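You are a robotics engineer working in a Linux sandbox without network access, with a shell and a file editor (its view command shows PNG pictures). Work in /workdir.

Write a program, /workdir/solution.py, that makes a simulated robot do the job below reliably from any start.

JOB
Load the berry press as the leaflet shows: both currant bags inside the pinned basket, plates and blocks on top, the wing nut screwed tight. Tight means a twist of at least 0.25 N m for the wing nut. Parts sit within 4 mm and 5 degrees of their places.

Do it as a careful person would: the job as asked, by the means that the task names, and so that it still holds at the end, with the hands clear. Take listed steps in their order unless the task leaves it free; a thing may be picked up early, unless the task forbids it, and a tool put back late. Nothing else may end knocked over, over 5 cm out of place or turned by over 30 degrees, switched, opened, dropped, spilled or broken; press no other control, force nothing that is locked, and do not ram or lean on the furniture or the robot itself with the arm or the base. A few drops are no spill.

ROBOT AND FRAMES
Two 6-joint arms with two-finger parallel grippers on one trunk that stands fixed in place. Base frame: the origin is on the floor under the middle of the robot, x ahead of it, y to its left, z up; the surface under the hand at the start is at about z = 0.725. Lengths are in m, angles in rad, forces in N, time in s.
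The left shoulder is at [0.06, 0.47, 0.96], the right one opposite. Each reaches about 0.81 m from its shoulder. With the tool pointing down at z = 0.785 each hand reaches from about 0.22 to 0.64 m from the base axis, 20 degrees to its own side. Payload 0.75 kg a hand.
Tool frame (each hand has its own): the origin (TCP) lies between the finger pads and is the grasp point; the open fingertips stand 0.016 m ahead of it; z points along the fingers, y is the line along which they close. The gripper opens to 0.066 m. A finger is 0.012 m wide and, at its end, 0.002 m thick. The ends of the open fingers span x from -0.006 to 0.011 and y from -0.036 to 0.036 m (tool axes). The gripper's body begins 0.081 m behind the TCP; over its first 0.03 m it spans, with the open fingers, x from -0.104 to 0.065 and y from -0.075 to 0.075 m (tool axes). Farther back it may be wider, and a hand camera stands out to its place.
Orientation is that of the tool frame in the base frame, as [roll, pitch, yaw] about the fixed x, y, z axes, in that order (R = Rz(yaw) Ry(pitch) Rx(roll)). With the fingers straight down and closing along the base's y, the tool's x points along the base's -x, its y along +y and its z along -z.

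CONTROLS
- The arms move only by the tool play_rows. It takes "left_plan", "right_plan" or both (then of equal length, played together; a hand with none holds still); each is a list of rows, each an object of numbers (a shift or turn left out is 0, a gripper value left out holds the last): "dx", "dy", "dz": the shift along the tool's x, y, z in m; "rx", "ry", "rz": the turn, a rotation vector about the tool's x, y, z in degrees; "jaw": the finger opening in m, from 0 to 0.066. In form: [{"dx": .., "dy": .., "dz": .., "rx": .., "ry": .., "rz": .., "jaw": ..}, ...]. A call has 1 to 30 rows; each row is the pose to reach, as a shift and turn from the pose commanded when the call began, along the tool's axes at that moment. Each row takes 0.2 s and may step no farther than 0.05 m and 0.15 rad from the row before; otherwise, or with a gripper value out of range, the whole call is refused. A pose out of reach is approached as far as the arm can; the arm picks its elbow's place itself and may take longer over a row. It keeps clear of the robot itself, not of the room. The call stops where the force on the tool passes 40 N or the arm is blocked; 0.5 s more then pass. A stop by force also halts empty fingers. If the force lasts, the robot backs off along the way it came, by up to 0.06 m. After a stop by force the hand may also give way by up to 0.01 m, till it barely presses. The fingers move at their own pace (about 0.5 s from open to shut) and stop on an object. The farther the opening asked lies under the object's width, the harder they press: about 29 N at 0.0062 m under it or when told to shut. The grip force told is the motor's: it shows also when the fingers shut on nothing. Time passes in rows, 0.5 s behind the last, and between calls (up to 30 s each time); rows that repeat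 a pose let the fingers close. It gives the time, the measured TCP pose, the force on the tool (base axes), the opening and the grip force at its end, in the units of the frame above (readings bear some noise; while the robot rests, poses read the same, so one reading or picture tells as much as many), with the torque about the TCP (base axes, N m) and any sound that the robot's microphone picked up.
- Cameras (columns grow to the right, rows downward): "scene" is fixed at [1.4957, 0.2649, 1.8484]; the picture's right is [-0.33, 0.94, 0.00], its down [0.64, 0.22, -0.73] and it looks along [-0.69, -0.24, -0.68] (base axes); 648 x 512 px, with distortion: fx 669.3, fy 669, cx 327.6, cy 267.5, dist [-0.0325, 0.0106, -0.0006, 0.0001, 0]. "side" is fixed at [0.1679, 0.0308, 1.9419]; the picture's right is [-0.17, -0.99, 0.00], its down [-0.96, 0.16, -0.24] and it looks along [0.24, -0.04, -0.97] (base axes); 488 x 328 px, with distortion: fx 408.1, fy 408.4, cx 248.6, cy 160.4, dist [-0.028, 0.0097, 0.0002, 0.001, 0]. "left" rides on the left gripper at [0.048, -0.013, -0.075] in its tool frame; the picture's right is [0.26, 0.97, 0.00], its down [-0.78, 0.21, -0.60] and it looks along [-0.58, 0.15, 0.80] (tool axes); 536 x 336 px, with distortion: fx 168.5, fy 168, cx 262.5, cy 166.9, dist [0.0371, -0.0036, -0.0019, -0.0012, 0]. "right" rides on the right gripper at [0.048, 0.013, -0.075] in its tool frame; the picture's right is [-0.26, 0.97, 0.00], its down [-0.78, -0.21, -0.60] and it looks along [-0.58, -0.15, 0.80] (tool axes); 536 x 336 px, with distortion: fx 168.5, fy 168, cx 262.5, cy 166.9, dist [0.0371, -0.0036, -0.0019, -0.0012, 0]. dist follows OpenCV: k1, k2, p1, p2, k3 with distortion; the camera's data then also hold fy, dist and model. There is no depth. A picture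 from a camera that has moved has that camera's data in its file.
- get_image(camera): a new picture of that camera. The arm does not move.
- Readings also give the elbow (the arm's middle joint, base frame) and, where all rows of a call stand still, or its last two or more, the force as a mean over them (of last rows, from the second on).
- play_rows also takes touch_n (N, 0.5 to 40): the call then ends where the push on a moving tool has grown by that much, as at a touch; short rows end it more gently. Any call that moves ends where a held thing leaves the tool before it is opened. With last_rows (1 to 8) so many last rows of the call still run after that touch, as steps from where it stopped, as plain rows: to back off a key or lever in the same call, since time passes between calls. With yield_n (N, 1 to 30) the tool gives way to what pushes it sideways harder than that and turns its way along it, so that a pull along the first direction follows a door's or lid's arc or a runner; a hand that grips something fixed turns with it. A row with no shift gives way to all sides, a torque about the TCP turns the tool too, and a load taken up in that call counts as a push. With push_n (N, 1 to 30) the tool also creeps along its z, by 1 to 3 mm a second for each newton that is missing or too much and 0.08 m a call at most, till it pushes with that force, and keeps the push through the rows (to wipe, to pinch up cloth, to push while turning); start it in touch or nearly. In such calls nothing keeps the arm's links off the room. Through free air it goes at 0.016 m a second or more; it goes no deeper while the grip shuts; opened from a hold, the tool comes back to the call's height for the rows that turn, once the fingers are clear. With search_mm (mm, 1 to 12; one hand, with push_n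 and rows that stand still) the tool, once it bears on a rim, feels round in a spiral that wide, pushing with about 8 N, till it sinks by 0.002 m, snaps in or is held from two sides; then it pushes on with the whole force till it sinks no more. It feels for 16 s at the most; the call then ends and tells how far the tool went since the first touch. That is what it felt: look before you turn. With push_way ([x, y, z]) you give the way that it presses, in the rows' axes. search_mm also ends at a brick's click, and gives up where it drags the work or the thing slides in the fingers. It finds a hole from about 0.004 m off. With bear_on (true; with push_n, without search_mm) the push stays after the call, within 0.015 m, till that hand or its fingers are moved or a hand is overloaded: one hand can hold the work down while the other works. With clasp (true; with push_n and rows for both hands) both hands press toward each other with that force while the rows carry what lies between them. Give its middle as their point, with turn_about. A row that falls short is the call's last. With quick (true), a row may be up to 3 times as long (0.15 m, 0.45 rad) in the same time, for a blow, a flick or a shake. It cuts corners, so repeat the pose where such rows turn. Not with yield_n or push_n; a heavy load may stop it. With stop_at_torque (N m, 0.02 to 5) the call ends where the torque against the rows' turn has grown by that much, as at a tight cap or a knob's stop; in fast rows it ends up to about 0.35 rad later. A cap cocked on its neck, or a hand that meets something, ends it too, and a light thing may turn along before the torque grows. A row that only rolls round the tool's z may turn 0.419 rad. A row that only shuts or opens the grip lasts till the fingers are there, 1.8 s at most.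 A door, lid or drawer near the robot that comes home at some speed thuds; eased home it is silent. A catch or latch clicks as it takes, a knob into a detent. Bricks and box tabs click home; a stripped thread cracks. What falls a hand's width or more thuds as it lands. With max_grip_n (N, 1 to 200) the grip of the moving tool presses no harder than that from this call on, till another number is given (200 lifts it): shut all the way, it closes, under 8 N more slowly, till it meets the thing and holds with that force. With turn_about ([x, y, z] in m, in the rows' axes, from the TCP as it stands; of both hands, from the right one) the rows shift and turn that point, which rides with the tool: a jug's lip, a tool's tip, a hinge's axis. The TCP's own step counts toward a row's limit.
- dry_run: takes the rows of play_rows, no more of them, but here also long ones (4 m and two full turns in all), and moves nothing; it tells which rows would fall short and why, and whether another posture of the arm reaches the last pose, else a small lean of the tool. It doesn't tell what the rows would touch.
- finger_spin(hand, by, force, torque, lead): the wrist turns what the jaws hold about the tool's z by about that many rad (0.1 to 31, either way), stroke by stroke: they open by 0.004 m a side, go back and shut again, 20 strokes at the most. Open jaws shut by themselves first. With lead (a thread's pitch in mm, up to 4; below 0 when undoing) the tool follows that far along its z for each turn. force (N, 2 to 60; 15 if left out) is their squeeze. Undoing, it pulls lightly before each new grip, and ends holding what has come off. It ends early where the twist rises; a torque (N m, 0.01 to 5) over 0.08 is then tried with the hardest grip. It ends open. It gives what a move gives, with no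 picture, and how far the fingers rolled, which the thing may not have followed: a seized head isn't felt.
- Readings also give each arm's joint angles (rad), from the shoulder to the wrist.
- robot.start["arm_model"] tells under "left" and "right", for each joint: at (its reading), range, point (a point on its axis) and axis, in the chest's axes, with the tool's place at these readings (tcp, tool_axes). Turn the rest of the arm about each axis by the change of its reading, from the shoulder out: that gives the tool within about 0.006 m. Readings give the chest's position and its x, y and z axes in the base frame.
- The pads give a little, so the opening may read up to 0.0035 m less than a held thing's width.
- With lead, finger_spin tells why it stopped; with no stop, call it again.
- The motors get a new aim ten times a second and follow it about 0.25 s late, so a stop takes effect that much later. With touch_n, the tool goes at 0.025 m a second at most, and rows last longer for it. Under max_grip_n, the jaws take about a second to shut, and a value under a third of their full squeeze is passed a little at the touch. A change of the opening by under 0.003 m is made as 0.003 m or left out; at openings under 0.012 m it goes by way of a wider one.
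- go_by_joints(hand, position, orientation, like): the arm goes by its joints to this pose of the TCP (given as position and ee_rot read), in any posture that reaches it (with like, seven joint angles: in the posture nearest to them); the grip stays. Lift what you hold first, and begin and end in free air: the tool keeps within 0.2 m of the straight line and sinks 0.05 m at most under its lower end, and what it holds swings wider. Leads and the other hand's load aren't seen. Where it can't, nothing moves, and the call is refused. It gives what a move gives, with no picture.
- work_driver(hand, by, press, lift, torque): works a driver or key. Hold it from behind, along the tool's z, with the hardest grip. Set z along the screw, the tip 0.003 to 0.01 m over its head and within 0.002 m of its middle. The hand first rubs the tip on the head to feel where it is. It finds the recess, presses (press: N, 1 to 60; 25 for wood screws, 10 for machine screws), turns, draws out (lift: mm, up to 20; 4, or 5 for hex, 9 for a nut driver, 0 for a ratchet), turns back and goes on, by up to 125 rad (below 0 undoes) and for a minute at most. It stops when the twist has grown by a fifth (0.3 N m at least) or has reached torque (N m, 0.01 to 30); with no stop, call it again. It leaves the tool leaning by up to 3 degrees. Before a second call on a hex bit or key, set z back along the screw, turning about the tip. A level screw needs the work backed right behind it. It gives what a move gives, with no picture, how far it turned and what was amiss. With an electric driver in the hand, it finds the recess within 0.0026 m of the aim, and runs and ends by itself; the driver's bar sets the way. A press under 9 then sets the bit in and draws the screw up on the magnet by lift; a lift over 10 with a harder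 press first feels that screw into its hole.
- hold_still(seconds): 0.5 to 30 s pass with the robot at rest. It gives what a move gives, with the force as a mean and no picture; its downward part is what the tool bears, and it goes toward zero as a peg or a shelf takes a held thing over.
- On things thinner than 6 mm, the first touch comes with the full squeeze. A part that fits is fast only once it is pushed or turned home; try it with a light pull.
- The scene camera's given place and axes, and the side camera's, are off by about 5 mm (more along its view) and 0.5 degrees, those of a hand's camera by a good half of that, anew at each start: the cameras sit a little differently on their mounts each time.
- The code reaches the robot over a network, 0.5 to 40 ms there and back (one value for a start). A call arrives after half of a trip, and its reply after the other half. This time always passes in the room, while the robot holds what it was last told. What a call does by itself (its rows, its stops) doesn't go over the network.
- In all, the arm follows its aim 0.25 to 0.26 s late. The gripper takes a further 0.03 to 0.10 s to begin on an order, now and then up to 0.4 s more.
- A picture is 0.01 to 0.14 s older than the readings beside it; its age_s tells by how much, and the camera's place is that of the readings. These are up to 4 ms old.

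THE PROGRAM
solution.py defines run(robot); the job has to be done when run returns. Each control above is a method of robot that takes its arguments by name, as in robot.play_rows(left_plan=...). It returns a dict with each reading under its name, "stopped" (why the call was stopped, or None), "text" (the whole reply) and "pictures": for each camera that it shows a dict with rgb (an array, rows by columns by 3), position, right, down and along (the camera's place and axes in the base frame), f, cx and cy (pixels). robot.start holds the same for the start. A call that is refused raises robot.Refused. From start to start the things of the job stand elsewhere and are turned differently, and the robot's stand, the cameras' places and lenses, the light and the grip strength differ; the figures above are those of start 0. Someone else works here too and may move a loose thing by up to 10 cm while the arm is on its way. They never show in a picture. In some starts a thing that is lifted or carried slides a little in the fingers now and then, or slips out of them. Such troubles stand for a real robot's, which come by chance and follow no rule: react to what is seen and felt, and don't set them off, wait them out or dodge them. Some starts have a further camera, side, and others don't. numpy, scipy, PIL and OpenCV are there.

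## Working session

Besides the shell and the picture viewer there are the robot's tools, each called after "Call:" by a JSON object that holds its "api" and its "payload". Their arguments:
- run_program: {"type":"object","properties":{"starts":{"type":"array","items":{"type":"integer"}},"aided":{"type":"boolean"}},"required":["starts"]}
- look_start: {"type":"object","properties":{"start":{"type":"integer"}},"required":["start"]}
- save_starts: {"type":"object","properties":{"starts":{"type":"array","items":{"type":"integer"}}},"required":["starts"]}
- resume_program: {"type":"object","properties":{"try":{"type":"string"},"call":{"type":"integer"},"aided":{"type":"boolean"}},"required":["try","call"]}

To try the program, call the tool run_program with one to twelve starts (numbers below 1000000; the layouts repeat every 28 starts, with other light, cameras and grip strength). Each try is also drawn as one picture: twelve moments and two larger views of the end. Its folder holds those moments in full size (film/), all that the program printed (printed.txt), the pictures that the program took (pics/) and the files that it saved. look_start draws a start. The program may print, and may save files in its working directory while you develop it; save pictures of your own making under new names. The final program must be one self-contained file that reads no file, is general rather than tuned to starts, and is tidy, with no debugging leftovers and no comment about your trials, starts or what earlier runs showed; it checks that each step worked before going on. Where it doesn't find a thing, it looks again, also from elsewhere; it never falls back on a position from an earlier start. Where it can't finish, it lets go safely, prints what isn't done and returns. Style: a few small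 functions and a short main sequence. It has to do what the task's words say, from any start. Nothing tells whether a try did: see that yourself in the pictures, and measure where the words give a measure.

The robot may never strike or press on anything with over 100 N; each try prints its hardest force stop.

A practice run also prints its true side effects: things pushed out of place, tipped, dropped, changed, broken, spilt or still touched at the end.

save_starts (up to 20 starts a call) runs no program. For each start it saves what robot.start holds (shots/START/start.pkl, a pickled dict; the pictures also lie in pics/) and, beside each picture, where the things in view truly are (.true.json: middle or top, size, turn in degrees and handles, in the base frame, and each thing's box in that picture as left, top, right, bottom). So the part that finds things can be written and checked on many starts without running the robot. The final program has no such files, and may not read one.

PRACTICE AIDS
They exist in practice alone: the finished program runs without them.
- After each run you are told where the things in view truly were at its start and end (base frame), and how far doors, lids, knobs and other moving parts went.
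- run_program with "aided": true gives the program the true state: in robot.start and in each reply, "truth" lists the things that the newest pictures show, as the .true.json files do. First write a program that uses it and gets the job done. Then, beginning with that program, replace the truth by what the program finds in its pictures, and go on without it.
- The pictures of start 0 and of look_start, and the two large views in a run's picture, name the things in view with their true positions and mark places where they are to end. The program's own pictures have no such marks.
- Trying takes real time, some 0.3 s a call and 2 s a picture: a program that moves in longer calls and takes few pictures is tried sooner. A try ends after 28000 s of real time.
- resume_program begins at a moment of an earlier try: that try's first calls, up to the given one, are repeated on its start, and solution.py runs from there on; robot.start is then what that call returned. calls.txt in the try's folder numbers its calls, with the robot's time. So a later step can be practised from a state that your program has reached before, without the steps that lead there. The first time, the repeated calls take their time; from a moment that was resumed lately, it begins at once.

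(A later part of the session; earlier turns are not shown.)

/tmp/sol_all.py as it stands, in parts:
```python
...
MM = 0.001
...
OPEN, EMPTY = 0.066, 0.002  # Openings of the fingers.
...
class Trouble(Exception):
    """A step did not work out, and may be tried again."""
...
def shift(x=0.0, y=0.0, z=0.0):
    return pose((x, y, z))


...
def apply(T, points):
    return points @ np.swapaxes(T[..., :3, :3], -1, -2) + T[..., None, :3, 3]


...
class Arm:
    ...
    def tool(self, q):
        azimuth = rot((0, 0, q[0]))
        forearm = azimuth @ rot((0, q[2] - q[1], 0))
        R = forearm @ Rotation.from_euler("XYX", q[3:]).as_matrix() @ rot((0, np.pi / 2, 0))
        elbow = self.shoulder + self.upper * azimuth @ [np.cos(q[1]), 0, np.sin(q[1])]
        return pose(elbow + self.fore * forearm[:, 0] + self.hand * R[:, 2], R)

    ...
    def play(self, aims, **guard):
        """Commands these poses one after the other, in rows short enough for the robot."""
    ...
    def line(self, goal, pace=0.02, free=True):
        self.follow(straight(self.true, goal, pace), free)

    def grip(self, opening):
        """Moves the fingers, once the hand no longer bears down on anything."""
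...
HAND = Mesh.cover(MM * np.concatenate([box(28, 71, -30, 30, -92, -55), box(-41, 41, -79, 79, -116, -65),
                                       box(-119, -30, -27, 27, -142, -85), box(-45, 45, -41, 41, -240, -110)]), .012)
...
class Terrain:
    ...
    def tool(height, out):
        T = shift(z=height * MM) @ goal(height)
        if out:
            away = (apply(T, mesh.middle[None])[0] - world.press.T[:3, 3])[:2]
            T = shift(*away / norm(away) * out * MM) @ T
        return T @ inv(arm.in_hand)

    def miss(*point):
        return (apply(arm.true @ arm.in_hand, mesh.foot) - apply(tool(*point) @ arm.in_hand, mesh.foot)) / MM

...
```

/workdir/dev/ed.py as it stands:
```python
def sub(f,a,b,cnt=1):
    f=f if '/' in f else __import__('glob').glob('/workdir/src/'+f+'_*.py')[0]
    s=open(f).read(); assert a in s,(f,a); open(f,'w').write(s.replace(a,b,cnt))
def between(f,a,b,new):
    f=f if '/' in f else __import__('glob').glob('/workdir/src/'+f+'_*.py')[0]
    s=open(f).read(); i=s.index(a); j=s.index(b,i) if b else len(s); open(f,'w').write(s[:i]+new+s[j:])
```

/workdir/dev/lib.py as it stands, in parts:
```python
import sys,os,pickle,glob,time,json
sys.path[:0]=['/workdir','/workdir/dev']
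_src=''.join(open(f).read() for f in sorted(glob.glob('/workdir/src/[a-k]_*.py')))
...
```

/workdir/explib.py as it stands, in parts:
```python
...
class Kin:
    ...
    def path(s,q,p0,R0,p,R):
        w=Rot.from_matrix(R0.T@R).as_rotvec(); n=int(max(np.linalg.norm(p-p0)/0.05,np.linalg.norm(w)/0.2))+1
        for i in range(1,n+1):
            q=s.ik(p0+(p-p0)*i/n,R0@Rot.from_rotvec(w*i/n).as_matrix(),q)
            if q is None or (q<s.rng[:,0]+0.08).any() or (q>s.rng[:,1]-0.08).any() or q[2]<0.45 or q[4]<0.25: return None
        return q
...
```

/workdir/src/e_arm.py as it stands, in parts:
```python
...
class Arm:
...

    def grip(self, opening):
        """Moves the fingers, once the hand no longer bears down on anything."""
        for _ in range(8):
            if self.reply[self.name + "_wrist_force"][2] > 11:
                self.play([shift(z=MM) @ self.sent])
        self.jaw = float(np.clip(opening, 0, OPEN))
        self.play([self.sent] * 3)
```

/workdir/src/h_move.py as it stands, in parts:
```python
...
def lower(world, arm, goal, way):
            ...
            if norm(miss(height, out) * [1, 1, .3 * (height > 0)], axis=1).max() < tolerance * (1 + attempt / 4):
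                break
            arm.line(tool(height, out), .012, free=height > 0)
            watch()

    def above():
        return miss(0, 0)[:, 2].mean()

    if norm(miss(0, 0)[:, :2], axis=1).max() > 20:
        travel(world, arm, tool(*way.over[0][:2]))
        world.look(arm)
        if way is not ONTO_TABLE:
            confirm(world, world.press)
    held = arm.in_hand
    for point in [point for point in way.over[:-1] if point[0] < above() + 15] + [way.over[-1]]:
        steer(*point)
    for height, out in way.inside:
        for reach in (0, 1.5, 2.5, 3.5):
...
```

View /workdir/v/a.png

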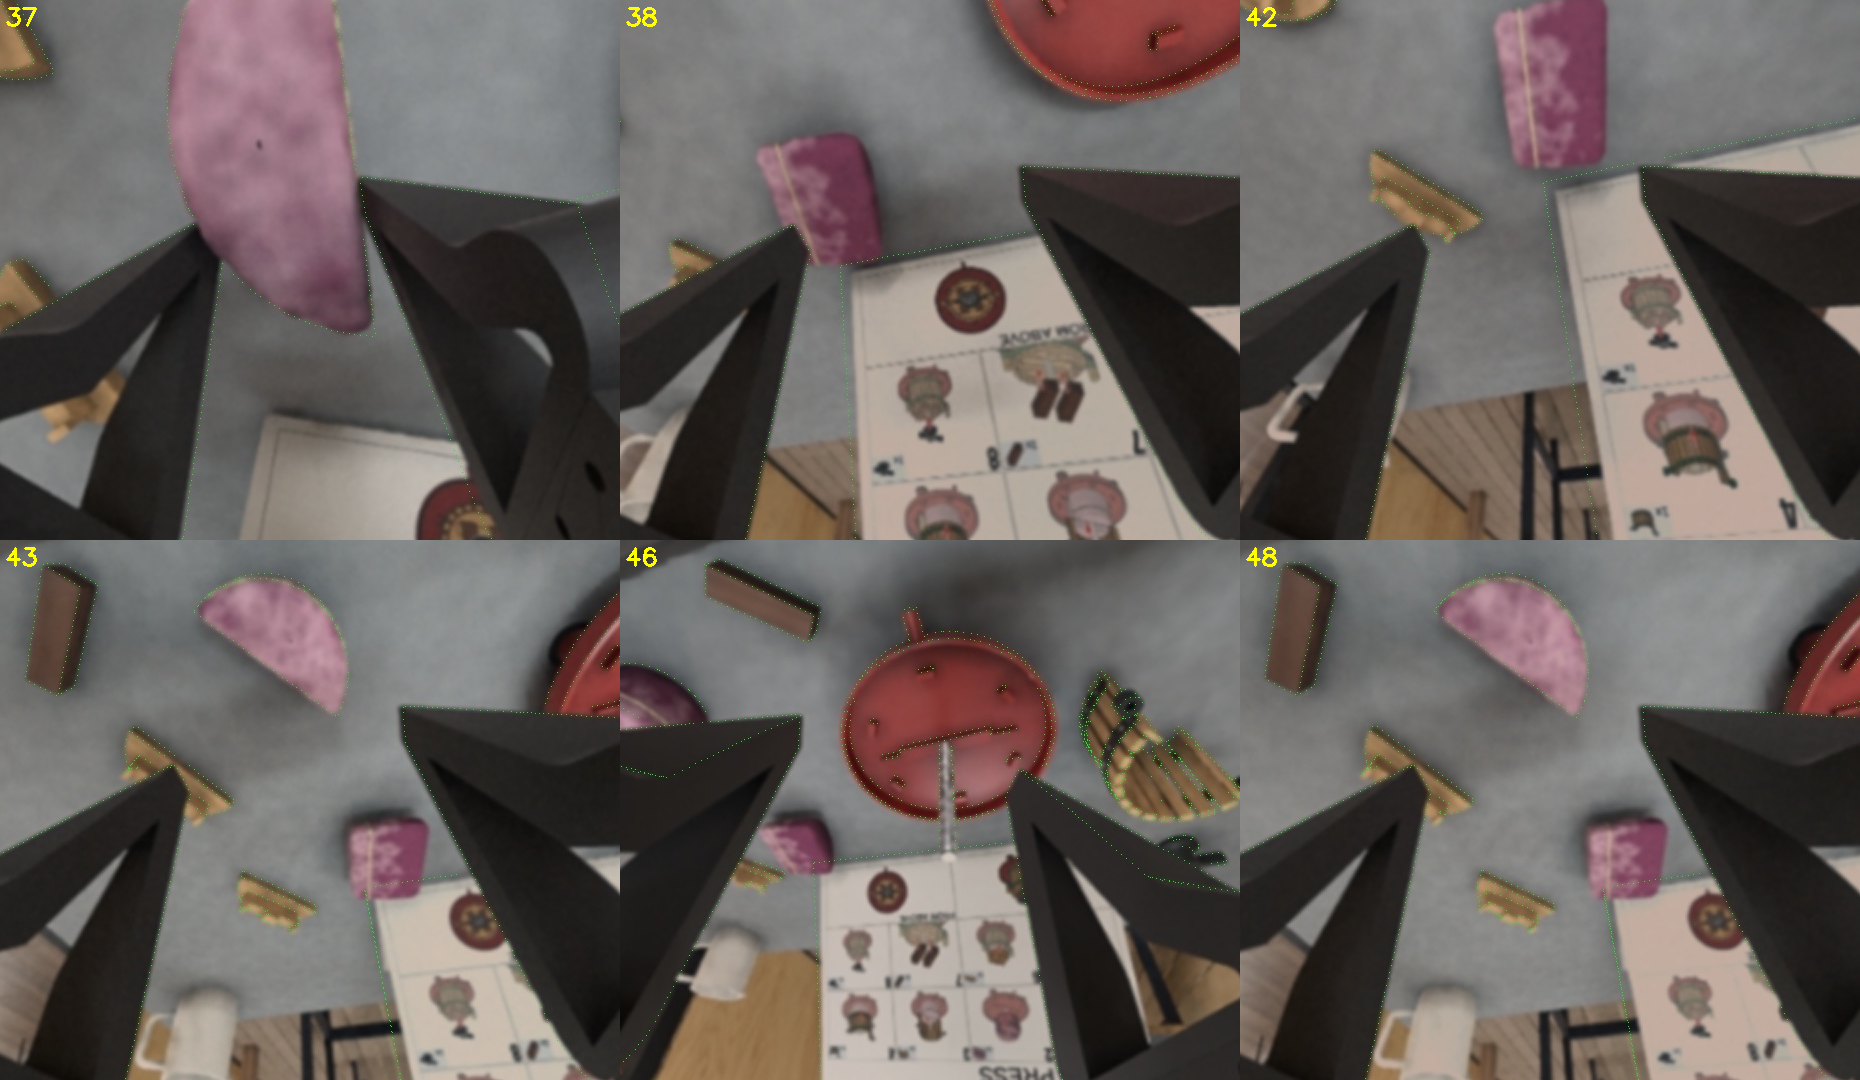

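```bash
cd /workdir; cat > /tmp/e5.py <<'E'
import sys; sys.path.insert(0,'/workdir/dev')
from ed import *
sub('h','''    if norm(miss(0, 0)[:, :2], axis=1).max() > 20:
''','''    if norm((apply(arm.true, HAND) - apply(tool(0, 0), HAND))[:, :2], axis=1).max() > .025:
''')
between('e','    def grip(self, opening):',None,'''    def grip(self, opening):
        """Moves the fingers, once the hand no longer bears down on anything."""
        for _ in range(8):
            if self.reply[self.name + "_wrist_force"][2] > 11:
                self.play([shift(z=MM) @ self.sent])
        for _ in range(3):
            with suppress(Trouble):
                self.jaw = min(opening, OPEN)
                return self.play([self.sent] * 3)
            self.jaw = min(max(self.width, 0), OPEN)  # The fingertips may have caught on the table.
            self.line(shift(z=1.5 * MM) @ self.true, free=False)
        raise Trouble("the fingers cannot move")
''')
E
python /tmp/e5.py; W=200 ./lg 028_start180 28 48 full | cut -c1-170; W=200 ./lg 028_start191 28 62 full | cut -c1-170
```

```text
 28 r [ 457 -220 118] w58.8 bag:.56
 29 r [ 460 -217 89] w58.8 bag:.49
 30 r [ 458 -221 93] w42.8 *bag:.42 hand (-1.1 -0.7 -1.5 0.2 -0.5 0.3)
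>> lower c73 
 31 r [349 -43 191] w41.6 pre:.56 *bag:.33 hand (1.1 -1.0 -0.0 0.3 1.1 0.4) goal (-15.2 0.1 87.0 -1.1 0.1 0.0)
 32 r [361 -45 128] w41.6 pre:.50 *bag:.27 hand (1.1 -1.0 -0.0 0.3 1.1 0.4) goal (-3.0 -1.4 24.9 -0.3 0.1 0.1)
 33 r [362 -44 114] w41.2 pre:.48 *bag:.23 hand (1.1 -1.0 -0.0 0.3 1.1 0.4) goal (-1.5 -0.8 10.3 -0.3 0.1 0.2)
 34 r [365 -43 106] w41.2 pre:.54 *bag:.19 hand (1.1 -1.0 -0.0 0.3 1.1 0.4) goal (1.3 1.4 2.6 0.3 -0.2 -0.0)
>> let_go c82 
 35 r [364 -44 154] w47.2 pre:.54 bag:.40
>> install c85 
>> correction c85 
 36 r [405 -61 249] w66.0 pre:.49 bag:.25 blo:.76
 37 r [389 -37 249] w66.0 pre:.54 bag:.47 pin:.45
 seat bag 1 1.03 est(-3.2 0.3 35.5 0.9 -0.6 178.7) true(-4.3 0.2 34.5 0.0 0.0 178.0) tilt 0
PRINT The bag sits badly and is taken again.
>> take c91 bag left cost 1.7 seat (1, 0) contact [24. 28.38 58. ] toolz [-0.34, 0.04, -0.94] spare 0.016 rough False
 38 l [371 -1 156] w59.2 pre:.45 bag:.40
 39 l [372 2 121] w59.2 pre:.42 bag:.35
 40 l [374 4 122] w41.6 pre:.45 *bag:.28 hand (-0.5 0.4 -3.0 0.2 -0.7 -0.4)
>> lower c101 
 41 l [368 0 123] w41.6 pre:.44 *bag:.28 hand (-0.5 0.4 -3.0 0.2 -0.7 -0.4) goal (-3.9 2.7 22.4 0.6 0.4 -0.1)
 42 l [368 0 108] w41.6 pre:.43 *bag:.28 hand (-0.5 0.4 -3.0 0.2 -0.7 -0.4) goal (-4.0 3.5 6.9 0.9 0.4 -0.3)
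 43 l [371 -3 113] w41.6 pre:.42 *bag:.27 hand (-0.5 0.4 -3.0 0.2 -0.7 -0.4) goal (0.2 -1.3 12.6 0.1 -0.2 -0.1)
 44 l [372 -4 101] w41.6 pre:.43 *bag:.26 hand (-0.5 0.4 -3.0 0.2 -0.7 -0.4) goal (1.2 -2.1 0.5 -0.3 -0.1 -0.2)
 45 l [372 -4 101] w41.6 pre:.43 *bag:.26 hand (-0.5 0.4 -3.0 0.2 -0.7 -0.4) goal (1.0 -1.9 0.7 -0.1 -0.2 0.3)
>> let_go c111 
 46 l [372 -4 153] w47.6 pre:.46 bag:.41
>> install c114 
>> correction c114 
 47 l [374 -4 248] w65.6 pre:.51 bag:.52 blo:.72
 48 l [381 2 245] w65.6 pre:.48 gre:.44 bag:.42 pin:.48
 seat bag 1 .31 est(1.5 1.1 33.9 -1.8 -0.3 179.8) true(0.6 0.9 34.5 0.0 0.0 180.0) tilt 0
 28 r [ 456 -183 83] w59.1 bag:.53
 29 r [ 458 -184 86] w42.2 *bag:.53 hand (1.7 -2.9 -0.2 1.1 -1.5 0.6)
>> lower c72 
 30 r [444 5 183] w41.9 pre:.49 *bag:.53 hand (1.7 -2.9 -0.2 1.1 -1.5 0.6) goal (14.7 0.3 84.6 -0.8 0.0 0.4)
 31 r [432 2 120] w41.9 pre:.50 *bag:.56 hand (1.7 -2.9 -0.2 1.1 -1.5 0.6) goal (2.4 -1.6 22.0 -0.4 0.1 0.1)
 32 r [429 3 109] w41.9 pre:.49 *bag:.55 hand (1.7 -2.9 -0.2 1.1 -1.5 0.6) goal (0.3 -1.7 10.5 -0.3 0.2 0.4)
 33 r [429 3 107] w41.9 pre:.50 *bag:.54 hand (1.7 -2.9 -0.2 1.1 -1.5 0.6) goal (-0.5 -1.4 9.2 -0.2 0.4 0.0)
 34 r [430 4 109] w41.9 pre:.50 *bag:.55 hand (1.7 -2.9 -0.2 1.1 -1.5 0.6) goal (1.3 -0.5 10.7 -0.3 -0.2 0.1)
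 35 r [429 4 98] w41.9 pre:.48 *bag:.57 hand (1.7 -2.9 -0.2 1.1 -1.5 0.6) goal (-0.1 -0.4 -0.2 -0.1 -0.0 -0.1)
>> let_go c85 
 36 r [427 4 151] w54.8 pre:.48 bag:.62
>> install c88 
>> correction c88 
 37 r [378 0 249] w65.7 pre:.49 bag:.53 blo:.76
 38 r [409 -2 251] w65.7 pre:.51 gre:.58 bag:.56
 seat bag 0 1.10 est(0.0 2.0 33.1 -1.3 0.2 0.2) true(0.4 3.3 34.5 0.0 0.0 0.0) tilt 0
PRINT The bag sits badly and is taken again.
>> take c93 bag left cost 1.9 seat (0, 0) contact [-24. 28.38 58. ] toolz [0.34, 0.04, -0.94] spare 0.016 rough False
 39 l [423 60 152] w59.1 pre:.47 bag:.39
 40 l [424 58 119] w59.1 pre:.45 bag:.33
 41 l [422 59 123] w41.9 pre:.49 *bag:.35 hand (0.7 -0.2 -4.2 -1.2 1.5 -1.6)
>> lower c102 
 42 l [424 58 122] w41.9 pre:.49 *bag:.29 hand (0.7 -0.2 -4.1 -1.2 1.5 -1.6) goal (1.9 2.7 23.8 0.4 0.2 -0.2)
 43 l [422 57 108] w41.9 pre:.47 *bag:.28 hand (0.7 -0.2 -4.1 -1.2 1.5 -1.6) goal (0.1 2.0 9.0 0.2 0.1 -0.1)
 44 l [421 57 108] w41.9 pre:.48 *bag:.28 hand (0.7 -0.2 -4.1 -1.2 1.4 -1.6) goal (-0.8 1.9 9.4 0.4 0.2 -0.2)
 45 l [423 56 110] w41.9 pre:.48 *bag:.28 hand (0.7 -0.2 -4.1 -1.2 1.4 -1.6) goal (0.6 1.2 11.3 0.3 0.1 -0.1)
 46 l [424 55 101] w41.6 pre:.47 *bag:.23 hand (0.7 -0.2 -4.1 -1.2 1.5 -1.6) goal (2.3 -1.0 2.4 -0.5 -0.2 0.4)
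 47 l [424 55 101] w41.6 pre:.47 *bag:.23 hand (0.7 -0.2 -4.1 -1.2 1.5 -1.6) goal (2.3 -1.2 2.4 -0.4 -0.2 0.4)
 48 l [424 55 101] w41.6 pre:.48 *bag:.23 hand (0.7 -0.2 -4.1 -1.2 1.4 -1.6) goal (2.2 -1.2 2.4 -0.4 -0.2 0.4)
>> let_go c116 
 49 l [423 55 152] w47.9 pre:.50 bag:.43
>> install c119 
>> correction c119 
 50 l [386 34 252] w65.7 pre:.52 bag:.48 blo:.76
 51 l [404 62 250] w65.7 pre:.40 gre:.51 bag:.46
 seat bag 0 1.03 est(2.0 3.3 35.0 0.2 -1.3 -0.2) true(2.9 3.9 34.5 0.0 0.0 -1.0) tilt 0
PRINT The bag sits badly and is taken again.
>> take c124 bag right cost 1.7 seat (0, 0) contact [24. 28.38 58. ] toolz [-0.34, 0.04, -0.94] spare 0.016 rough False
 52 r [428 9 157] w58.7 pre:.49 bag:.45
 53 r [429 8 123] w58.7 pre:.47 bag:.45
 54 r [429 3 128] w40.9 pre:.49 *bag:.40 hand (-1.4 -0.1 0.5 0.2 -1.0 0.7)
>> lower c135 
 55 r [429 8 130] w40.9 pre:.50 *bag:.43 hand (-1.4 -0.1 0.5 0.2 -1.0 0.7) goal (2.3 -1.1 26.3 -0.2 0.1 0.1)
 56 r [426 7 112] w40.9 pre:.48 *bag:.45 hand (-1.4 -0.1 0.5 0.2 -1.0 0.7) goal (-0.4 -1.4 8.4 -0.2 0.3 0.1)
 57 r [428 8 117] w40.9 pre:.48 *bag:.38 hand (-1.4 -0.1 0.5 0.2 -1.0 0.7) goal (1.6 -0.4 13.3 -0.2 0.1 0.2)
 58 r [427 8 104] w40.9 pre:.48 *bag:.40 hand (-1.4 -0.1 0.5 0.2 -1.0 0.7) goal (0.4 0.5 0.8 0.4 -0.0 0.1)
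>> let_go c143 
 59 r [426 9 155] w63.0 pre:.51 bag:.59
>> install c147 
>> correction c147 
 60 r [378 -2 247] w66.0 pre:.51 bag:.55 blo:.71
 61 r [411 -1 249] w66.0 pre:.50 gre:.57 bag:.56
 62 r [ 654 -289 199] w66.0 bag:.62
>> take c155 bag right cost 1.8 seat (1, 0) contact [-18. 29.53 58. ] toolz [0.42, 0.03, -0.91] spare 0.016 rough False
```

```bash
cd /workdir && wc -l src/*.py && cat mk.sh && cat src/a_geom.py src/b_shapes.py src/c_vision.py
```

```text
   86 src/a_geom.py
  124 src/b_shapes.py
  292 src/c_vision.py
  342 src/d_world.py
  183 src/e_arm.py
  108 src/f_plan.py
  193 src/g_grasp.py
  206 src/h_move.py
  238 src/i_job.py
   14 src/k_run.py
   19 src/t_ctl.py
   10 src/t_survey.py
   17 src/y_truth.py
   91 src/z_dbg.py
 1923 total
#!/bin/bash
# mk.sh [state.pkl] [extra.py]: development build
cd /workdir; cat src/[a-k]_*.py src/y_truth.py src/z_dbg.py > solution.py
[ -n "$1" ] && echo "RESUME='/workdir/$1'" >> solution.py
[ -n "$2" ] && cat $2 >> solution.py
python -m py_compile solution.py
"""Loads the berry press: bags, basket halves, pins, plates, blocks, wing nut.

The hand cameras fit edge models of the parts, which also corrects the arms' readings.
Each part is then carried to its place under visual control, and checked there.
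"""
from collections import namedtuple
from contextlib import suppress
from copy import copy
from functools import partial
from itertools import groupby, product
from operator import attrgetter

import cv2
import numpy as np
from numpy.linalg import inv, norm
from scipy.interpolate import interp1d
from scipy.linalg import block_diag
from scipy.spatial import cKDTree
from scipy.spatial.distance import cdist
from scipy.spatial.transform import Rotation

TABLE = 0.725
MM = 0.001
DEG = np.pi / 180
DOWN = np.diag([-1.0, 1.0, -1.0, 1.0])
OPEN, EMPTY = 0.066, 0.002  # Openings of the fingers.
PAD = np.array([3.4, 0, 11]) * MM  # Where the fingers take hold, in the tool frame.


class Trouble(Exception):
    """A step did not work out, and may be tried again."""


class Failure(Exception):
    """The job cannot be finished."""


# ---------------------------------------------------------------- poses

def pose(position=(0, 0, 0), rotation=None):
    T = np.eye(4)
    T[:3, 3] = position
    if rotation is not None:
        T[:3, :3] = rotation
    return T


def rot(vector):
    return cv2.Rodrigues(np.array(vector, float))[0]


def shift(x=0.0, y=0.0, z=0.0):
    return pose((x, y, z))


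def turn(x=0.0, y=0.0, z=0.0):
    return pose(rotation=rot((x, y, z)))


def flat(x, y, yaw, z=TABLE):
    return shift(x, y, z) @ turn(z=yaw)


def heading(T):
    return np.arctan2(T[1, 0], T[0, 0])


def apply(T, points):
    return points @ np.swapaxes(T[..., :3, :3], -1, -2) + T[..., None, :3, 3]


def nudge(T, step):
    """Shifts poses by step[:3] and turns them about their origin by step[3:], in base axes."""
    T = T.copy()
    T[..., :3, :3] = rot(step[3:]) @ T[..., :3, :3]
    T[..., :3, 3] += step[:3]
    return T


def gap(A, B):
    """The nudge that takes B to A."""
    return np.r_[A[:3, 3] - B[:3, 3], Rotation.from_matrix(A[:3, :3] @ B[:3, :3].T).as_rotvec()]


def spread(length, angle):
    return np.r_[np.broadcast_to(length, 3) * MM, np.broadcast_to(angle, 3) * DEG]


# ---------------------------------------------------------------- shapes (mm, as lists of quads)

# Colours of faces that look up, with the table as 1.
COLOURS = dict(table=(1, 1, 1), red=(1.25, .52, .5), steel=(1.4, 1.35, 1.35), wood=(1.5, 1.17, .8),
               dark=(.9, .66, .55), oak=(1.27, .94, .65), brass=(1.5, 1.12, .55), black=(.5, .48, .49),
               green=(.72, 1.15, .8), bag=(1.4, .98, 1.12), paper=(1.65, 1.6, 1.55), finger=(.4, .38, .36),
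               hole=(.1, .1, .1))
MATERIALS = list(COLOURS)


def loft(rings, closed=True):
    rings = np.array(rings, float)
    ahead = np.roll(rings, -1, 1)
    quads = np.stack([rings[:-1], ahead[:-1], ahead[1:], rings[1:]], 2)
    return (quads if closed else quads[:, :-1]).reshape(-1, 4, 3)


def lathe(profile, count=16, arc=None):
    a = np.linspace(*arc, count) if arc else np.linspace(0, 2 * np.pi, count, endpoint=False)
    return loft([np.c_[r * np.cos(a), r * np.sin(a), z + 0 * a] for r, z in profile], not arc)


def tube(inner, outer, bottom, top, *rest):
    return lathe([(inner, bottom), (outer, bottom), (outer, top), (inner, top), (inner, bottom)], *rest)


def segment(radius, chord, levels):
    """A D-shaped prism; levels are (scale, height) pairs."""
    edge = np.arcsin(chord / radius)
    a = np.linspace(edge, np.pi - edge, 25)
    outline = radius * np.c_[np.cos(a), np.sin(a)]
    middle = outline.mean(0)
    levels = [(0, levels[0][1]), *levels, (0, levels[-1][1])]
    return loft([np.c_[middle + (outline - middle) * scale, z + 0 * a] for scale, z in levels])


def box(x0, x1, y0, y1, z0, z1):
    low, high = [np.array([(x0, y0, z), (x1, y0, z), (x1, y1, z), (x0, y1, z)]) for z in (z0, z1)]
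    return np.concatenate([loft([low, high]), [low[::-1], high]])


def around(quads, degrees):
    return np.concatenate([quads @ rot((0, 0, a * DEG)).T for a in degrees])


class Mesh:
    """Coloured quads, with their edges and a cloud of surface points."""

    def __init__(self, **parts):
        self.quads = np.concatenate([q for quads in parts.values() for q in quads]) * MM
        self.material = np.concatenate([[MATERIALS.index(m)] * len(q) for m in parts for q in parts[m]])
        q = self.quads
        normal = np.cross(q[:, 2] - q[:, 0], q[:, 3] - q[:, 1])
        self.normal = normal / (norm(normal, axis=1)[:, None] + 1e-15)
        corners, edges = np.round(q * 1e5 + .01).astype(int), {}
        for face in np.flatnonzero(norm(normal, axis=1) > 1e-12):
            for k in range(4):
                a, b = sorted([tuple(corners[face, k]), tuple(corners[face, (k + 1) % 4])])
                if a != b:
                    edges.setdefault((self.material[face], a, b), [face, k, face])[2] = face
        face, k, other = np.array(list(edges.values())).T
        fold = np.where(face == other, 0, (self.normal[face] * self.normal[other]).sum(1))
        keep = fold < .9999
        self.faces, self.crease = np.c_[face, other][keep], fold[keep] < .8
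        self.tails, self.heads = q[face, k][keep], q[face, (k + 1) % 4][keep]
        self.cloud, self.skin = self.cover(q), self.cover(q, 2 * MM)
        self.foot = self.cloud[self.cloud[:, 2] < 4 * MM]
        self.crown = self.cloud[self.cloud[:, 2] > q[..., 2].max() - 4 * MM]
        main = self.cover(q[self.material == self.material[0]])
        self.middle, self.bulk = main.mean(0), norm(main.std(0))
        self.radius = norm(self.cloud - self.middle, axis=1).max()

    @staticmethod
    def cover(quads, spacing=4 * MM):
        points = []
        for a, b, c, d in quads:
            s = np.linspace(0, 1, 2 + int(max(norm(b - a), norm(c - d)) / spacing))[:, None, None]
            t = np.linspace(0, 1, 2 + int(max(norm(d - a), norm(c - b)) / spacing))[:, None]
            points.append(((a + (b - a) * s) * (1 - t) + (d + (c - d) * s) * t).reshape(-1, 3))
        points = np.concatenate(points)
        return points[np.unique(np.round(points / spacing), axis=0, return_index=True)[1]]


def basket_half(colour, eye):
    boards = [around(box(57, 63.2, -5.55, 5.55, 0, 100), np.linspace(13.9, 166.1, 11)),
              box(48.2, 64.9, 2, 6.2, 0, 99.9), box(-64.9, -48.2, 2, 6.2, 0, 99.9)]
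    bands = [tube(63.7, 65.3, z, z + 13, 25, (.03, np.pi - .03)) for z in (12, eye)]
    eyes = around(tube(3.8, 8.5, eye + .3, eye + 12) + [77, 0, 0], (0, 180))
    return Mesh(wood=boards, **{colour: bands + [eyes]})


# Sections of a finger along the tool's z: z, x from, x to, thickness.
FINGER = np.array([(-68, -8, 24, 18.5), (-57.3, -18, 35.5, 18.5), (-53.2, -19.2, 32.4, 18.5),
                   (-39, -15.6, 20.5, 22.2), (-15, -9.6, 15.7, 12.1), (16, -1.7, 8.7, 1.2)])


def finger(side):
    rings = [[(a, .24 + (16 - z) * .043, z), (b, .24 + (16 - z) * .043, z), (b, .24 + t, z), (a, .24 + t, z)]
             for z, a, b, t in [*FINGER, (16, 3, 3, 0)]]
    return Mesh(finger=[(loft(rings) * [1, side, 1])[:, ::side]])


FINGERS = {side: finger(side) for side in (1, -1)}
SHAPES = dict(
    press=Mesh(red=[lathe([(0, 28.3), (98.2, 28.3), (99.6, 47.8), (96.3, 47.8), (94, 33.6), (0, 33.6)], 60),
                    around(box(67.5, 75, -6.9, 6.9, 33.6, 42.7), range(30, 360, 60)),
                    box(-44.3, 44.3, -6.7, 6.7, 33.6, 41.6), box(-66.9, 66.9, -1.2, 1.2, 33.6, 40.1),
                    tube(0, 5.7, 97, 119) @ rot((np.pi / 2, 0, 0)).T + [0, 0, 33]],
               steel=[tube(0, 5.7, 33.6, 175)]),
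    black=basket_half("black", 72),
    green=basket_half("green", 86),
    bag=Mesh(bag=[segment(54, 9, [(.92, 0), (.99, 7.7), (.968, 57.7), (.953, 65.9), (.948, 67.9)])]),
    plate=Mesh(wood=[segment(55.2, 7.3, [(1, 0), (1, 11.3)]), box(-37.8, 37.8, 22, 35.7, 11.3, 27.6),
                     *[box(a, b, 22, 35.7, 27.6, 33.4) for a, b in ((-37.8, -33.1), (-8.8, 8.8), (33.1, 37.8))]]),
    holder=Mesh(oak=[box(-45, 45, -25, 25, 0, 34)]),
    block=Mesh(dark=[box(-11, 11, -40, 40, 0, 23.8)]),
    nut=Mesh(black=[lathe([(0, 0), (27.1, 0), (27.1, 6.2), (16.8, 11), (14.8, 37.5), (13.4, 39.3), (6.2, 39.3)], 32),
                    around(box(13.4, 44.5, -4.1, 4.1, 21.3, 35.6), (0, 180))],
             hole=[lathe([(6.2, 39.3), (6.2, 5), (0, 5)])]),
    pin=Mesh(brass=[lathe([(0, 40.3), (7.8, 40.3), (7.8, 60.2), (5.9, 62), (0, 62)])],
             steel=[lathe([(0, 0), (1, 0), (3, 8.9), (3, 40.3)], 12)]),
    leaflet=Mesh(paper=[box(-2, 2, -210, 210, 0, 325) @ rot((0, 35 * DEG, 0)).T]))


# ---------------------------------------------------------------- pictures

def tint(rgb):
    """Brightness and two colour axes, on which shade counts for little."""
    return np.log(np.asarray(rgb, "f4") + .08) @ np.float32([[.2, .9, .5], [.2, -.9, .5], [.2, 0, -1]])


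def painted(colour, up):
    return tint(colour * (.62 + .38 * np.clip(up, -.4, 1))[..., None])


def pick(image, uv):
    """Interpolated pixel values at an array of picture positions."""
    where = uv.reshape(len(uv), -1, 2).astype("f4")
    return cv2.remap(image, where, None, cv2.INTER_LINEAR, borderMode=cv2.BORDER_REPLICATE).reshape(*uv.shape[:-1], -1)


def lookup(image, uv):
    """The pixel values nearest to a list of picture positions."""
    u, v = np.rint(uv).clip(0, np.array(image.shape[::-1]) - 1).astype(int).T
    return image[v, u]


def table_grid(cell, height=0.0):
    x, y = np.meshgrid(np.arange(.17, .88, cell), np.arange(-.66, .66, cell), indexing="ij")
    return np.stack([x, y, 0 * x + TABLE + height], -1)


def table_grey(samples, earlier):
    """The table's colour among some pixels, given what it was in the camera's earlier pictures."""
    grey = np.median(earlier or [(150, 150, 150)], 0)
    for _ in range(2):
        off = tint(samples / grey) - tint((1, 1, 1))
        alike = samples[(norm(off[:, 1:], axis=1) < .06 + .25 / (1 + len(earlier))) & (off[:, 0] > -.4)]
        grey = np.median(alike, 0) if len(alike) > 60 else grey
    return grey.astype("f4")


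class View:
    """An undistorted picture, scaled to the table's grey. T is the camera's pose."""

    def __init__(self, picture, greys):
        self.K = np.array([[picture["f"], 0, picture["cx"]], [0, picture["fy"], picture["cy"]], [0, 0, 1]])
        axes = np.c_[picture["right"], picture["down"], picture["along"]]
        self.T = pose(picture["position"], Rotation.from_matrix(axes).as_matrix())
        rgb, inside = [cv2.undistort(image, self.K, np.array(picture["dist"]))
                       for image in (picture["rgb"], np.full(picture["rgb"].shape[:2], 255, "u1"))]
        self.valid = cv2.erode((inside > 254).astype("u1"), np.ones((5, 5)), borderValue=0) > 0
        uv = self.project(table_grid(.01)[8:42, 15:-15].reshape(-1, 3))
        uv = uv[((uv > 15) & (uv < [rgb.shape[1] - 15, .45 * rgb.shape[0]])).all(1)].astype(int)
        self.grey = table_grey(rgb[uv[:, 1], uv[:, 0]], greys)
        self.rgb = cv2.GaussianBlur(rgb / self.grey, (0, 0), .7)
        self.tint = tint(self.rgb)
        self.soft = cv2.GaussianBlur(self.tint, (0, 0), 2)

    def pixels(self, points):
        """Picture positions of points in the camera's frame."""
        return points[..., :2] / np.maximum(points[..., 2:], 1e-4) * self.K[[0, 1], [0, 1]] + self.K[:2, 2]

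    def project(self, points):
        return self.pixels(apply(inv(self.T), points))

    def raster(self, quads):
        """For each pixel the nearest quad's number (from 1) and its inverse depth."""
        height, width = self.valid.shape
        uv = self.pixels(quads)
        normal = np.cross(quads[:, 2] - quads[:, 0], quads[:, 3] - quads[:, 1])
        offset = (normal * quads[:, 0]).sum(1)

        def spans(start, end, limit):
            start, end = np.ceil([start, end]).clip(0, limit).astype(int)
            count = np.maximum(end - start, 0)
            return count, np.arange(count.sum()) - np.repeat(np.cumsum(count) - count - start, count)

        facing = (offset < 0) & (quads[..., 2].min(1) > .004)
        count, y = spans(uv[..., 1].min(1), uv[..., 1].max(1) * facing, height)
        face = np.repeat(np.arange(len(quads)), count)
        a, b = uv[face], np.roll(uv[face], -1, 1)
        t = (y[:, None] - a[..., 1]) / (b[..., 1] - a[..., 1] + 1e-9)
        cut, hit = a[..., 0] + t * (b[..., 0] - a[..., 0]), (t >= 0) & (t <= 1)
        count, x = spans(np.where(hit, cut, 1e9).min(1), np.where(hit, cut, -1).max(1), width)
        plane = normal[face] / offset[face, None] @ inv(self.K)
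        near = np.repeat(plane[:, 0], count) * x + np.repeat(plane[:, 1] * y + plane[:, 2], count)
        buffer = np.zeros(height * width, np.int64)
        np.maximum.at(buffer, np.repeat(y * width, count) + x,
                      (near * 1e6).astype(np.int64) << 16 | np.repeat(face + 1, count))
        buffer = buffer.reshape(height, width)
        return buffer & 0xffff, (buffer >> 16).astype("f4") * 1e-6

    def relief(self):
        """Where the picture has edges, whatever their colour and contrast."""
        slope = norm([cv2.Sobel(self.tint, -1, *way) for way in ((1, 0), (0, 1))], axis=(0, 3))
        slope = (slope / (slope + .3)).astype("f4")
        return slope - cv2.GaussianBlur(slope, (0, 0), 2.5)

    def window(self, centre, radius):
        """The part of the view round a point of the room."""
        part = copy(self)
        size = int(radius * self.K[0, 0] * 1.5 / max(apply(inv(self.T), centre[None])[0, 2], .03)) + 12
        u, v = self.project(centre[None])[0].clip(0, self.valid.shape[::-1]).astype(int)
        left, top = max(u - size, 0), max(v - size, 0)
        for layer in ("valid", "rgb", "tint", "soft"):
            setattr(part, layer, getattr(self, layer)[top:v + size, left:u + size].copy())
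        part.valid[[0, -1]] = part.valid[:, [0, -1]] = False
        part.K = self.K - [[0, 0, left], [0, 0, top], [0, 0, 0]]
        return part


class Render:
    """What a view should show of bodies, given as (mesh, pose) pairs."""

    def __init__(self, view, bodies):
        self.view, self.bodies = view, bodies
        self.face, self.near = view.raster(np.concatenate([apply(inv(view.T) @ T, m.quads) for m, T in bodies]))
        self.material = material = np.concatenate([[0]] + [m.material for m, _ in bodies])
        up = np.concatenate([[1]] + [m.normal @ T[2, :3] for m, T in bodies])
        self.colour = painted(np.array(list(COLOURS.values()))[material], up)
        self.body = np.repeat(np.arange(-1, len(bodies)), [1] + [len(m.quads) for m, _ in bodies])
        fingers = (material == MATERIALS.index("finger"))[self.face].astype("u1")
        self.free = view.valid & (cv2.dilate(fingers, np.ones((9, 9))) == 0)
        self.far = cv2.erode(self.near, np.ones((3, 3)))

    def edges(self, index, spacing=4):
        """Points on a body's visible edges, with their normals and the expected step in tint."""
        view, (mesh, T) = self.view, self.bodies[index]
        M = inv(view.T) @ T
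        front = (((inv(M)[:3, 3] - mesh.quads[:, 0]) * mesh.normal).sum(1) > 0)[mesh.faces]
        a, b = apply(M, mesh.tails), apply(M, mesh.heads)
        shown = np.flatnonzero(((front[:, 0] != front[:, 1]) | mesh.crease & front[:, 0])
                               & (a[:, 2] > .01) & (b[:, 2] > .01))
        run = view.pixels(b[shown]) - view.pixels(a[shown])
        length = norm(run, axis=1).clip(1e-6, 600)
        ends = np.r_[0, np.cumsum(length)]
        along = np.arange(spacing / 2, ends[-1], spacing)
        k = np.searchsorted(ends, along) - 1
        t, edge = ((along - ends[k]) / length[k])[:, None], shown[k]
        points = mesh.tails[edge] + t * (mesh.heads - mesh.tails)[edge]
        local = apply(M, points)
        uv, normal = view.pixels(local), run[k][:, ::-1] * [1, -1] / norm(run[k], axis=1)[:, None].clip(1e-6)
        step = self.colour[lookup(self.face, uv + 1.3 * normal)] - self.colour[lookup(self.face, uv - 1.3 * normal)]
        free = view.valid if mesh in FINGERS.values() else self.free
        ok = lookup(free, uv) & (lookup(self.far, uv) * (local[:, 2] - .0015) < 1) & (norm(step, axis=1) > .08)
        return Edges(view, points[ok], uv[ok], normal[ok], step[ok])

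    def shown(self, index):
        """The share of a body that lies in the picture and is not hidden by others."""
        mesh, T = self.bodies[index]
        uv = self.view.project(apply(T, mesh.cloud[::3]))
        return (lookup(self.free, uv) & np.isin(self.body[lookup(self.face, uv)], (-1, index))).mean()

    def likeness(self, index):
        """How well the picture's colours agree with a body's, from 0 to 1."""
        mask = (self.body[self.face] == index) & self.free
        miss = self.view.tint[mask] - self.colour[self.face[mask]]
        return np.exp(-(miss ** 2).sum(1) / .12).sum() / (mask.sum() + 1)

    def gain(self, index):
        """How many pixels a body explains better than the bare table does."""
        mask = (self.body[self.face] == index) & self.free
        body, table = [np.exp(-((self.view.tint[mask] - colour) ** 2).sum(1) / .06).sum()
                       for colour in (self.colour[self.face[mask]], self.colour[0])]
        return body - table

    def search(self, indices, scatter, pivot, tries=400):
        """The nudge of these bodies about a pivot that best lays their outlines on the picture's."""
        view, edges = self.view, [self.edges(k) for k in indices]
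        if sum(len(e.uv) for e in edges) < LEAST_EDGES:
            return np.zeros(6)
        points = np.concatenate([apply(self.bodies[k][1], e.points) for k, e in zip(indices, edges)])
        uv, across = np.concatenate([e.uv for e in edges]), 3 * np.concatenate([e.normal for e in edges])
        drawn = cv2.GaussianBlur(self.colour[self.face], (0, 0), 2)
        step = pick(drawn, uv + across) - pick(drawn, uv - across)
        weight = (step ** 2).sum(1) + 1e-6
        random = np.random.default_rng(0)
        k = random.choice(len(points), min(tries // 3, 200), p=weight / weight.sum())
        points, across, step, weight = points[k] - pivot, across[k], step[k], weight[k]
        best, free = np.zeros((1, 6)), self.free.astype("f4")
        for scale in (1, .4, .2, .1):
            z = np.r_[best, best[random.integers(len(best), size=tries)] + scale * random.normal(size=(tries, 6))]
            turns = Rotation.from_rotvec(z[:, 3:] * scatter[3:]).as_matrix()
            uv = view.project(points @ turns.transpose(0, 2, 1) + (z[:, :3] * scatter[:3] + pivot)[:, None])
            seen, found = pick(free, uv)[..., 0], pick(view.soft, uv + across) - pick(view.soft, uv - across)
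            match = (2 * (found * step).sum(2) / ((found ** 2).sum(2) + weight)).clip(0) ** 2
            score = (match * seen + .15 * (1 - seen)).mean(1) - .002 * (z ** 2).sum(1)
            best = z[np.argsort(-score)[:int(2 + 25 * scale)]]
        return best[0] * scatter


class Edges:
    """Model edge points, and the edges of the picture that lie across them."""

    def __init__(self, view, points, uv, normal, step):
        self.view, self.points, self.uv, self.normal, self.step = view, points, uv, normal, step

    def scan(self, reach):
        offsets = np.arange(-reach - 2, reach + 3.)
        line = self.uv[:, None] + offsets[:, None] * self.normal[:, None]
        aside = 1.3 * self.normal[:, None, ::-1] * [1, -1]

        def slope(image):
            profile = (pick(image, line) + pick(image, line + aside) + pick(image, line - aside)) / 3
            return profile[:, 2:] - profile[:, :-2]

        size, g = norm(self.step, axis=1)[:, None], slope(self.view.tint)
        r = ((g * self.step[:, None]).sum(2) / size).clip(0) ** 2 / (norm(g, axis=2) + 1e-3)
        peak = r[:, 1:-1]
        self.strength = ((peak >= r[:, :-2]) & (peak > r[:, 2:])) * peak ** 2 / (peak ** 2 + (.3 * size) ** 2 + .0009)
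        g = slope(self.view.rgb)
        a, b, c = [(part * g[:, 1:-1]).sum(2) for part in (g[:, :-2], g[:, 1:-1], g[:, 2:])]
        self.offsets = offsets[2:-2] + (.5 * (c - a) / (2 * b - a - c).clip(1e-6)).clip(-1, 1)
        return self

    def pull(self, T, blur):
        """For the body at T: normal equations for nudging it onto the picture's edges, and the share that fits."""
        view, world = self.view, apply(T, self.points)
        local = apply(inv(view.T), world)
        now = ((view.pixels(local) - self.uv) * self.normal).sum(1)
        weights = self.strength * np.exp(-.5 * ((self.offsets - now[:, None]) / blur) ** 2)
        total = weights.sum(1)
        miss, trust = (weights * self.offsets).sum(1) / (total + 1e-9) - now, total / (total + .15)
        g = self.normal * view.K[[0, 1], [0, 1]] / local[:, 2:]
        g = np.c_[g, -(g * local[:, :2]).sum(1) / local[:, 2]] @ view.T[:3, :3].T
        J = np.c_[g, np.cross(world - T[:3, 3], g)]
        # Errors along one outline are alike, so many points tell little more than some dozens.
        weighted = J.T * trust / (blur ** 2 * (3 + trust.sum() / 25))
        return weighted @ J, weighted @ miss, trust.mean()


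# Rounds of edge fitting: how many pixels to scan, and the blurs to use in turn.
ROUNDS = ((8, (4, 4, 3, 2, 2)), (5, (2, 2, 1.5, 1.5)), (3, (1.2, 1.2, 1, 1)))
LEAST_EDGES = 12


def lever(point, pivot):
    """Turns a nudge about a pivot into the same nudge about another point."""
    A = np.eye(6)
    A[:3, 3:] = np.cross(point - pivot, np.eye(3))
    return A


def fit(view, mesh, start, scatter, others):
    """Fits one body among others to the view. Gives its pose and how good the fit is."""
    T, prior, share = start, np.diag(1 / scatter ** 2), 0
    for reach, blurs in ROUNDS:
        render = Render(view, [(mesh, T)] + others)
        edges = render.edges(0, 3)
        if len(edges.uv) < LEAST_EDGES:
            return T, 0
        edges.scan(reach)
        for blur in blurs:
            H, b, share = edges.pull(T, blur)
            T = nudge(T, np.linalg.solve(H + prior, b - prior @ gap(T, start)))
    return T, share * render.likeness(0) ** .5


def tip_scores(view, poses):
    """For poses of a pin: how well the picture shows a grey shaft that ends in a point just there."""
    def at(points):
        return pick(view.tint, view.project(apply(poses, MM * (np.array(points) + [slide, 0, 0]))))

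    scores = []
    for slide in np.linspace(-1.5, 1.5, 5):
        shaft = np.median(at([(x, 0, z) for z in (12, 15, 18, 21) for x in (-1.5, 0, 1.5)]), 1)
        inside, beyond, beside = [np.exp(-((at(points) - shaft[:, None]) ** 2).sum(2) / .03).mean(1) for points in (
            [(x * z / 6, 0, z) for z in (2.5, 4, 6, 8, 11) for x in (-1, 0, 1)],
            [(x, 0, z) for z in (-1.5, -3, -5) for x in (-1, 0, 1)],
            [(x * (2.5 + .28 * z), 0, z) for z in (0, 2, 4, 6) for x in (-1, 1)])]
        scores.append((inside - (beyond + beside) / 2) * np.exp(-((shaft - tint((.75, .68, .65))) ** 2).sum(1) / .16))
    return np.max(scores, 0)


def finger_bodies(tool, width):
    return [(mesh, tool @ shift(y=side * width / 2)) for side, mesh in FINGERS.items()]


def camera_mount(view, read, width):
    """The camera's pose in the tool frame, from the fingers' outlines."""
    view.T = given = inv(read) @ view.T
    bodies, prior = finger_bodies(np.eye(4), width), np.diag(1 / spread(2.5, .25) ** 2)
    for reach, blurs in ((14, (7, 7, 5, 5, 3.5, 3.5)), *ROUNDS):
        render = Render(view, bodies)
        edges = [render.edges(k).scan(reach) for k in (0, 1)]
        for blur in blurs:
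            H, b = prior, -prior @ gap(view.T, given)
            for edge, (_, T) in zip(edges, bodies):
                A = -lever(T[:3, 3], view.T[:3, 3])
                part = edge.pull(T, blur)
                H, b = H + A.T @ part[0] @ A, b + A.T @ part[1]
            view.T = nudge(view.T, np.linalg.solve(H, b))
    return view.T
```

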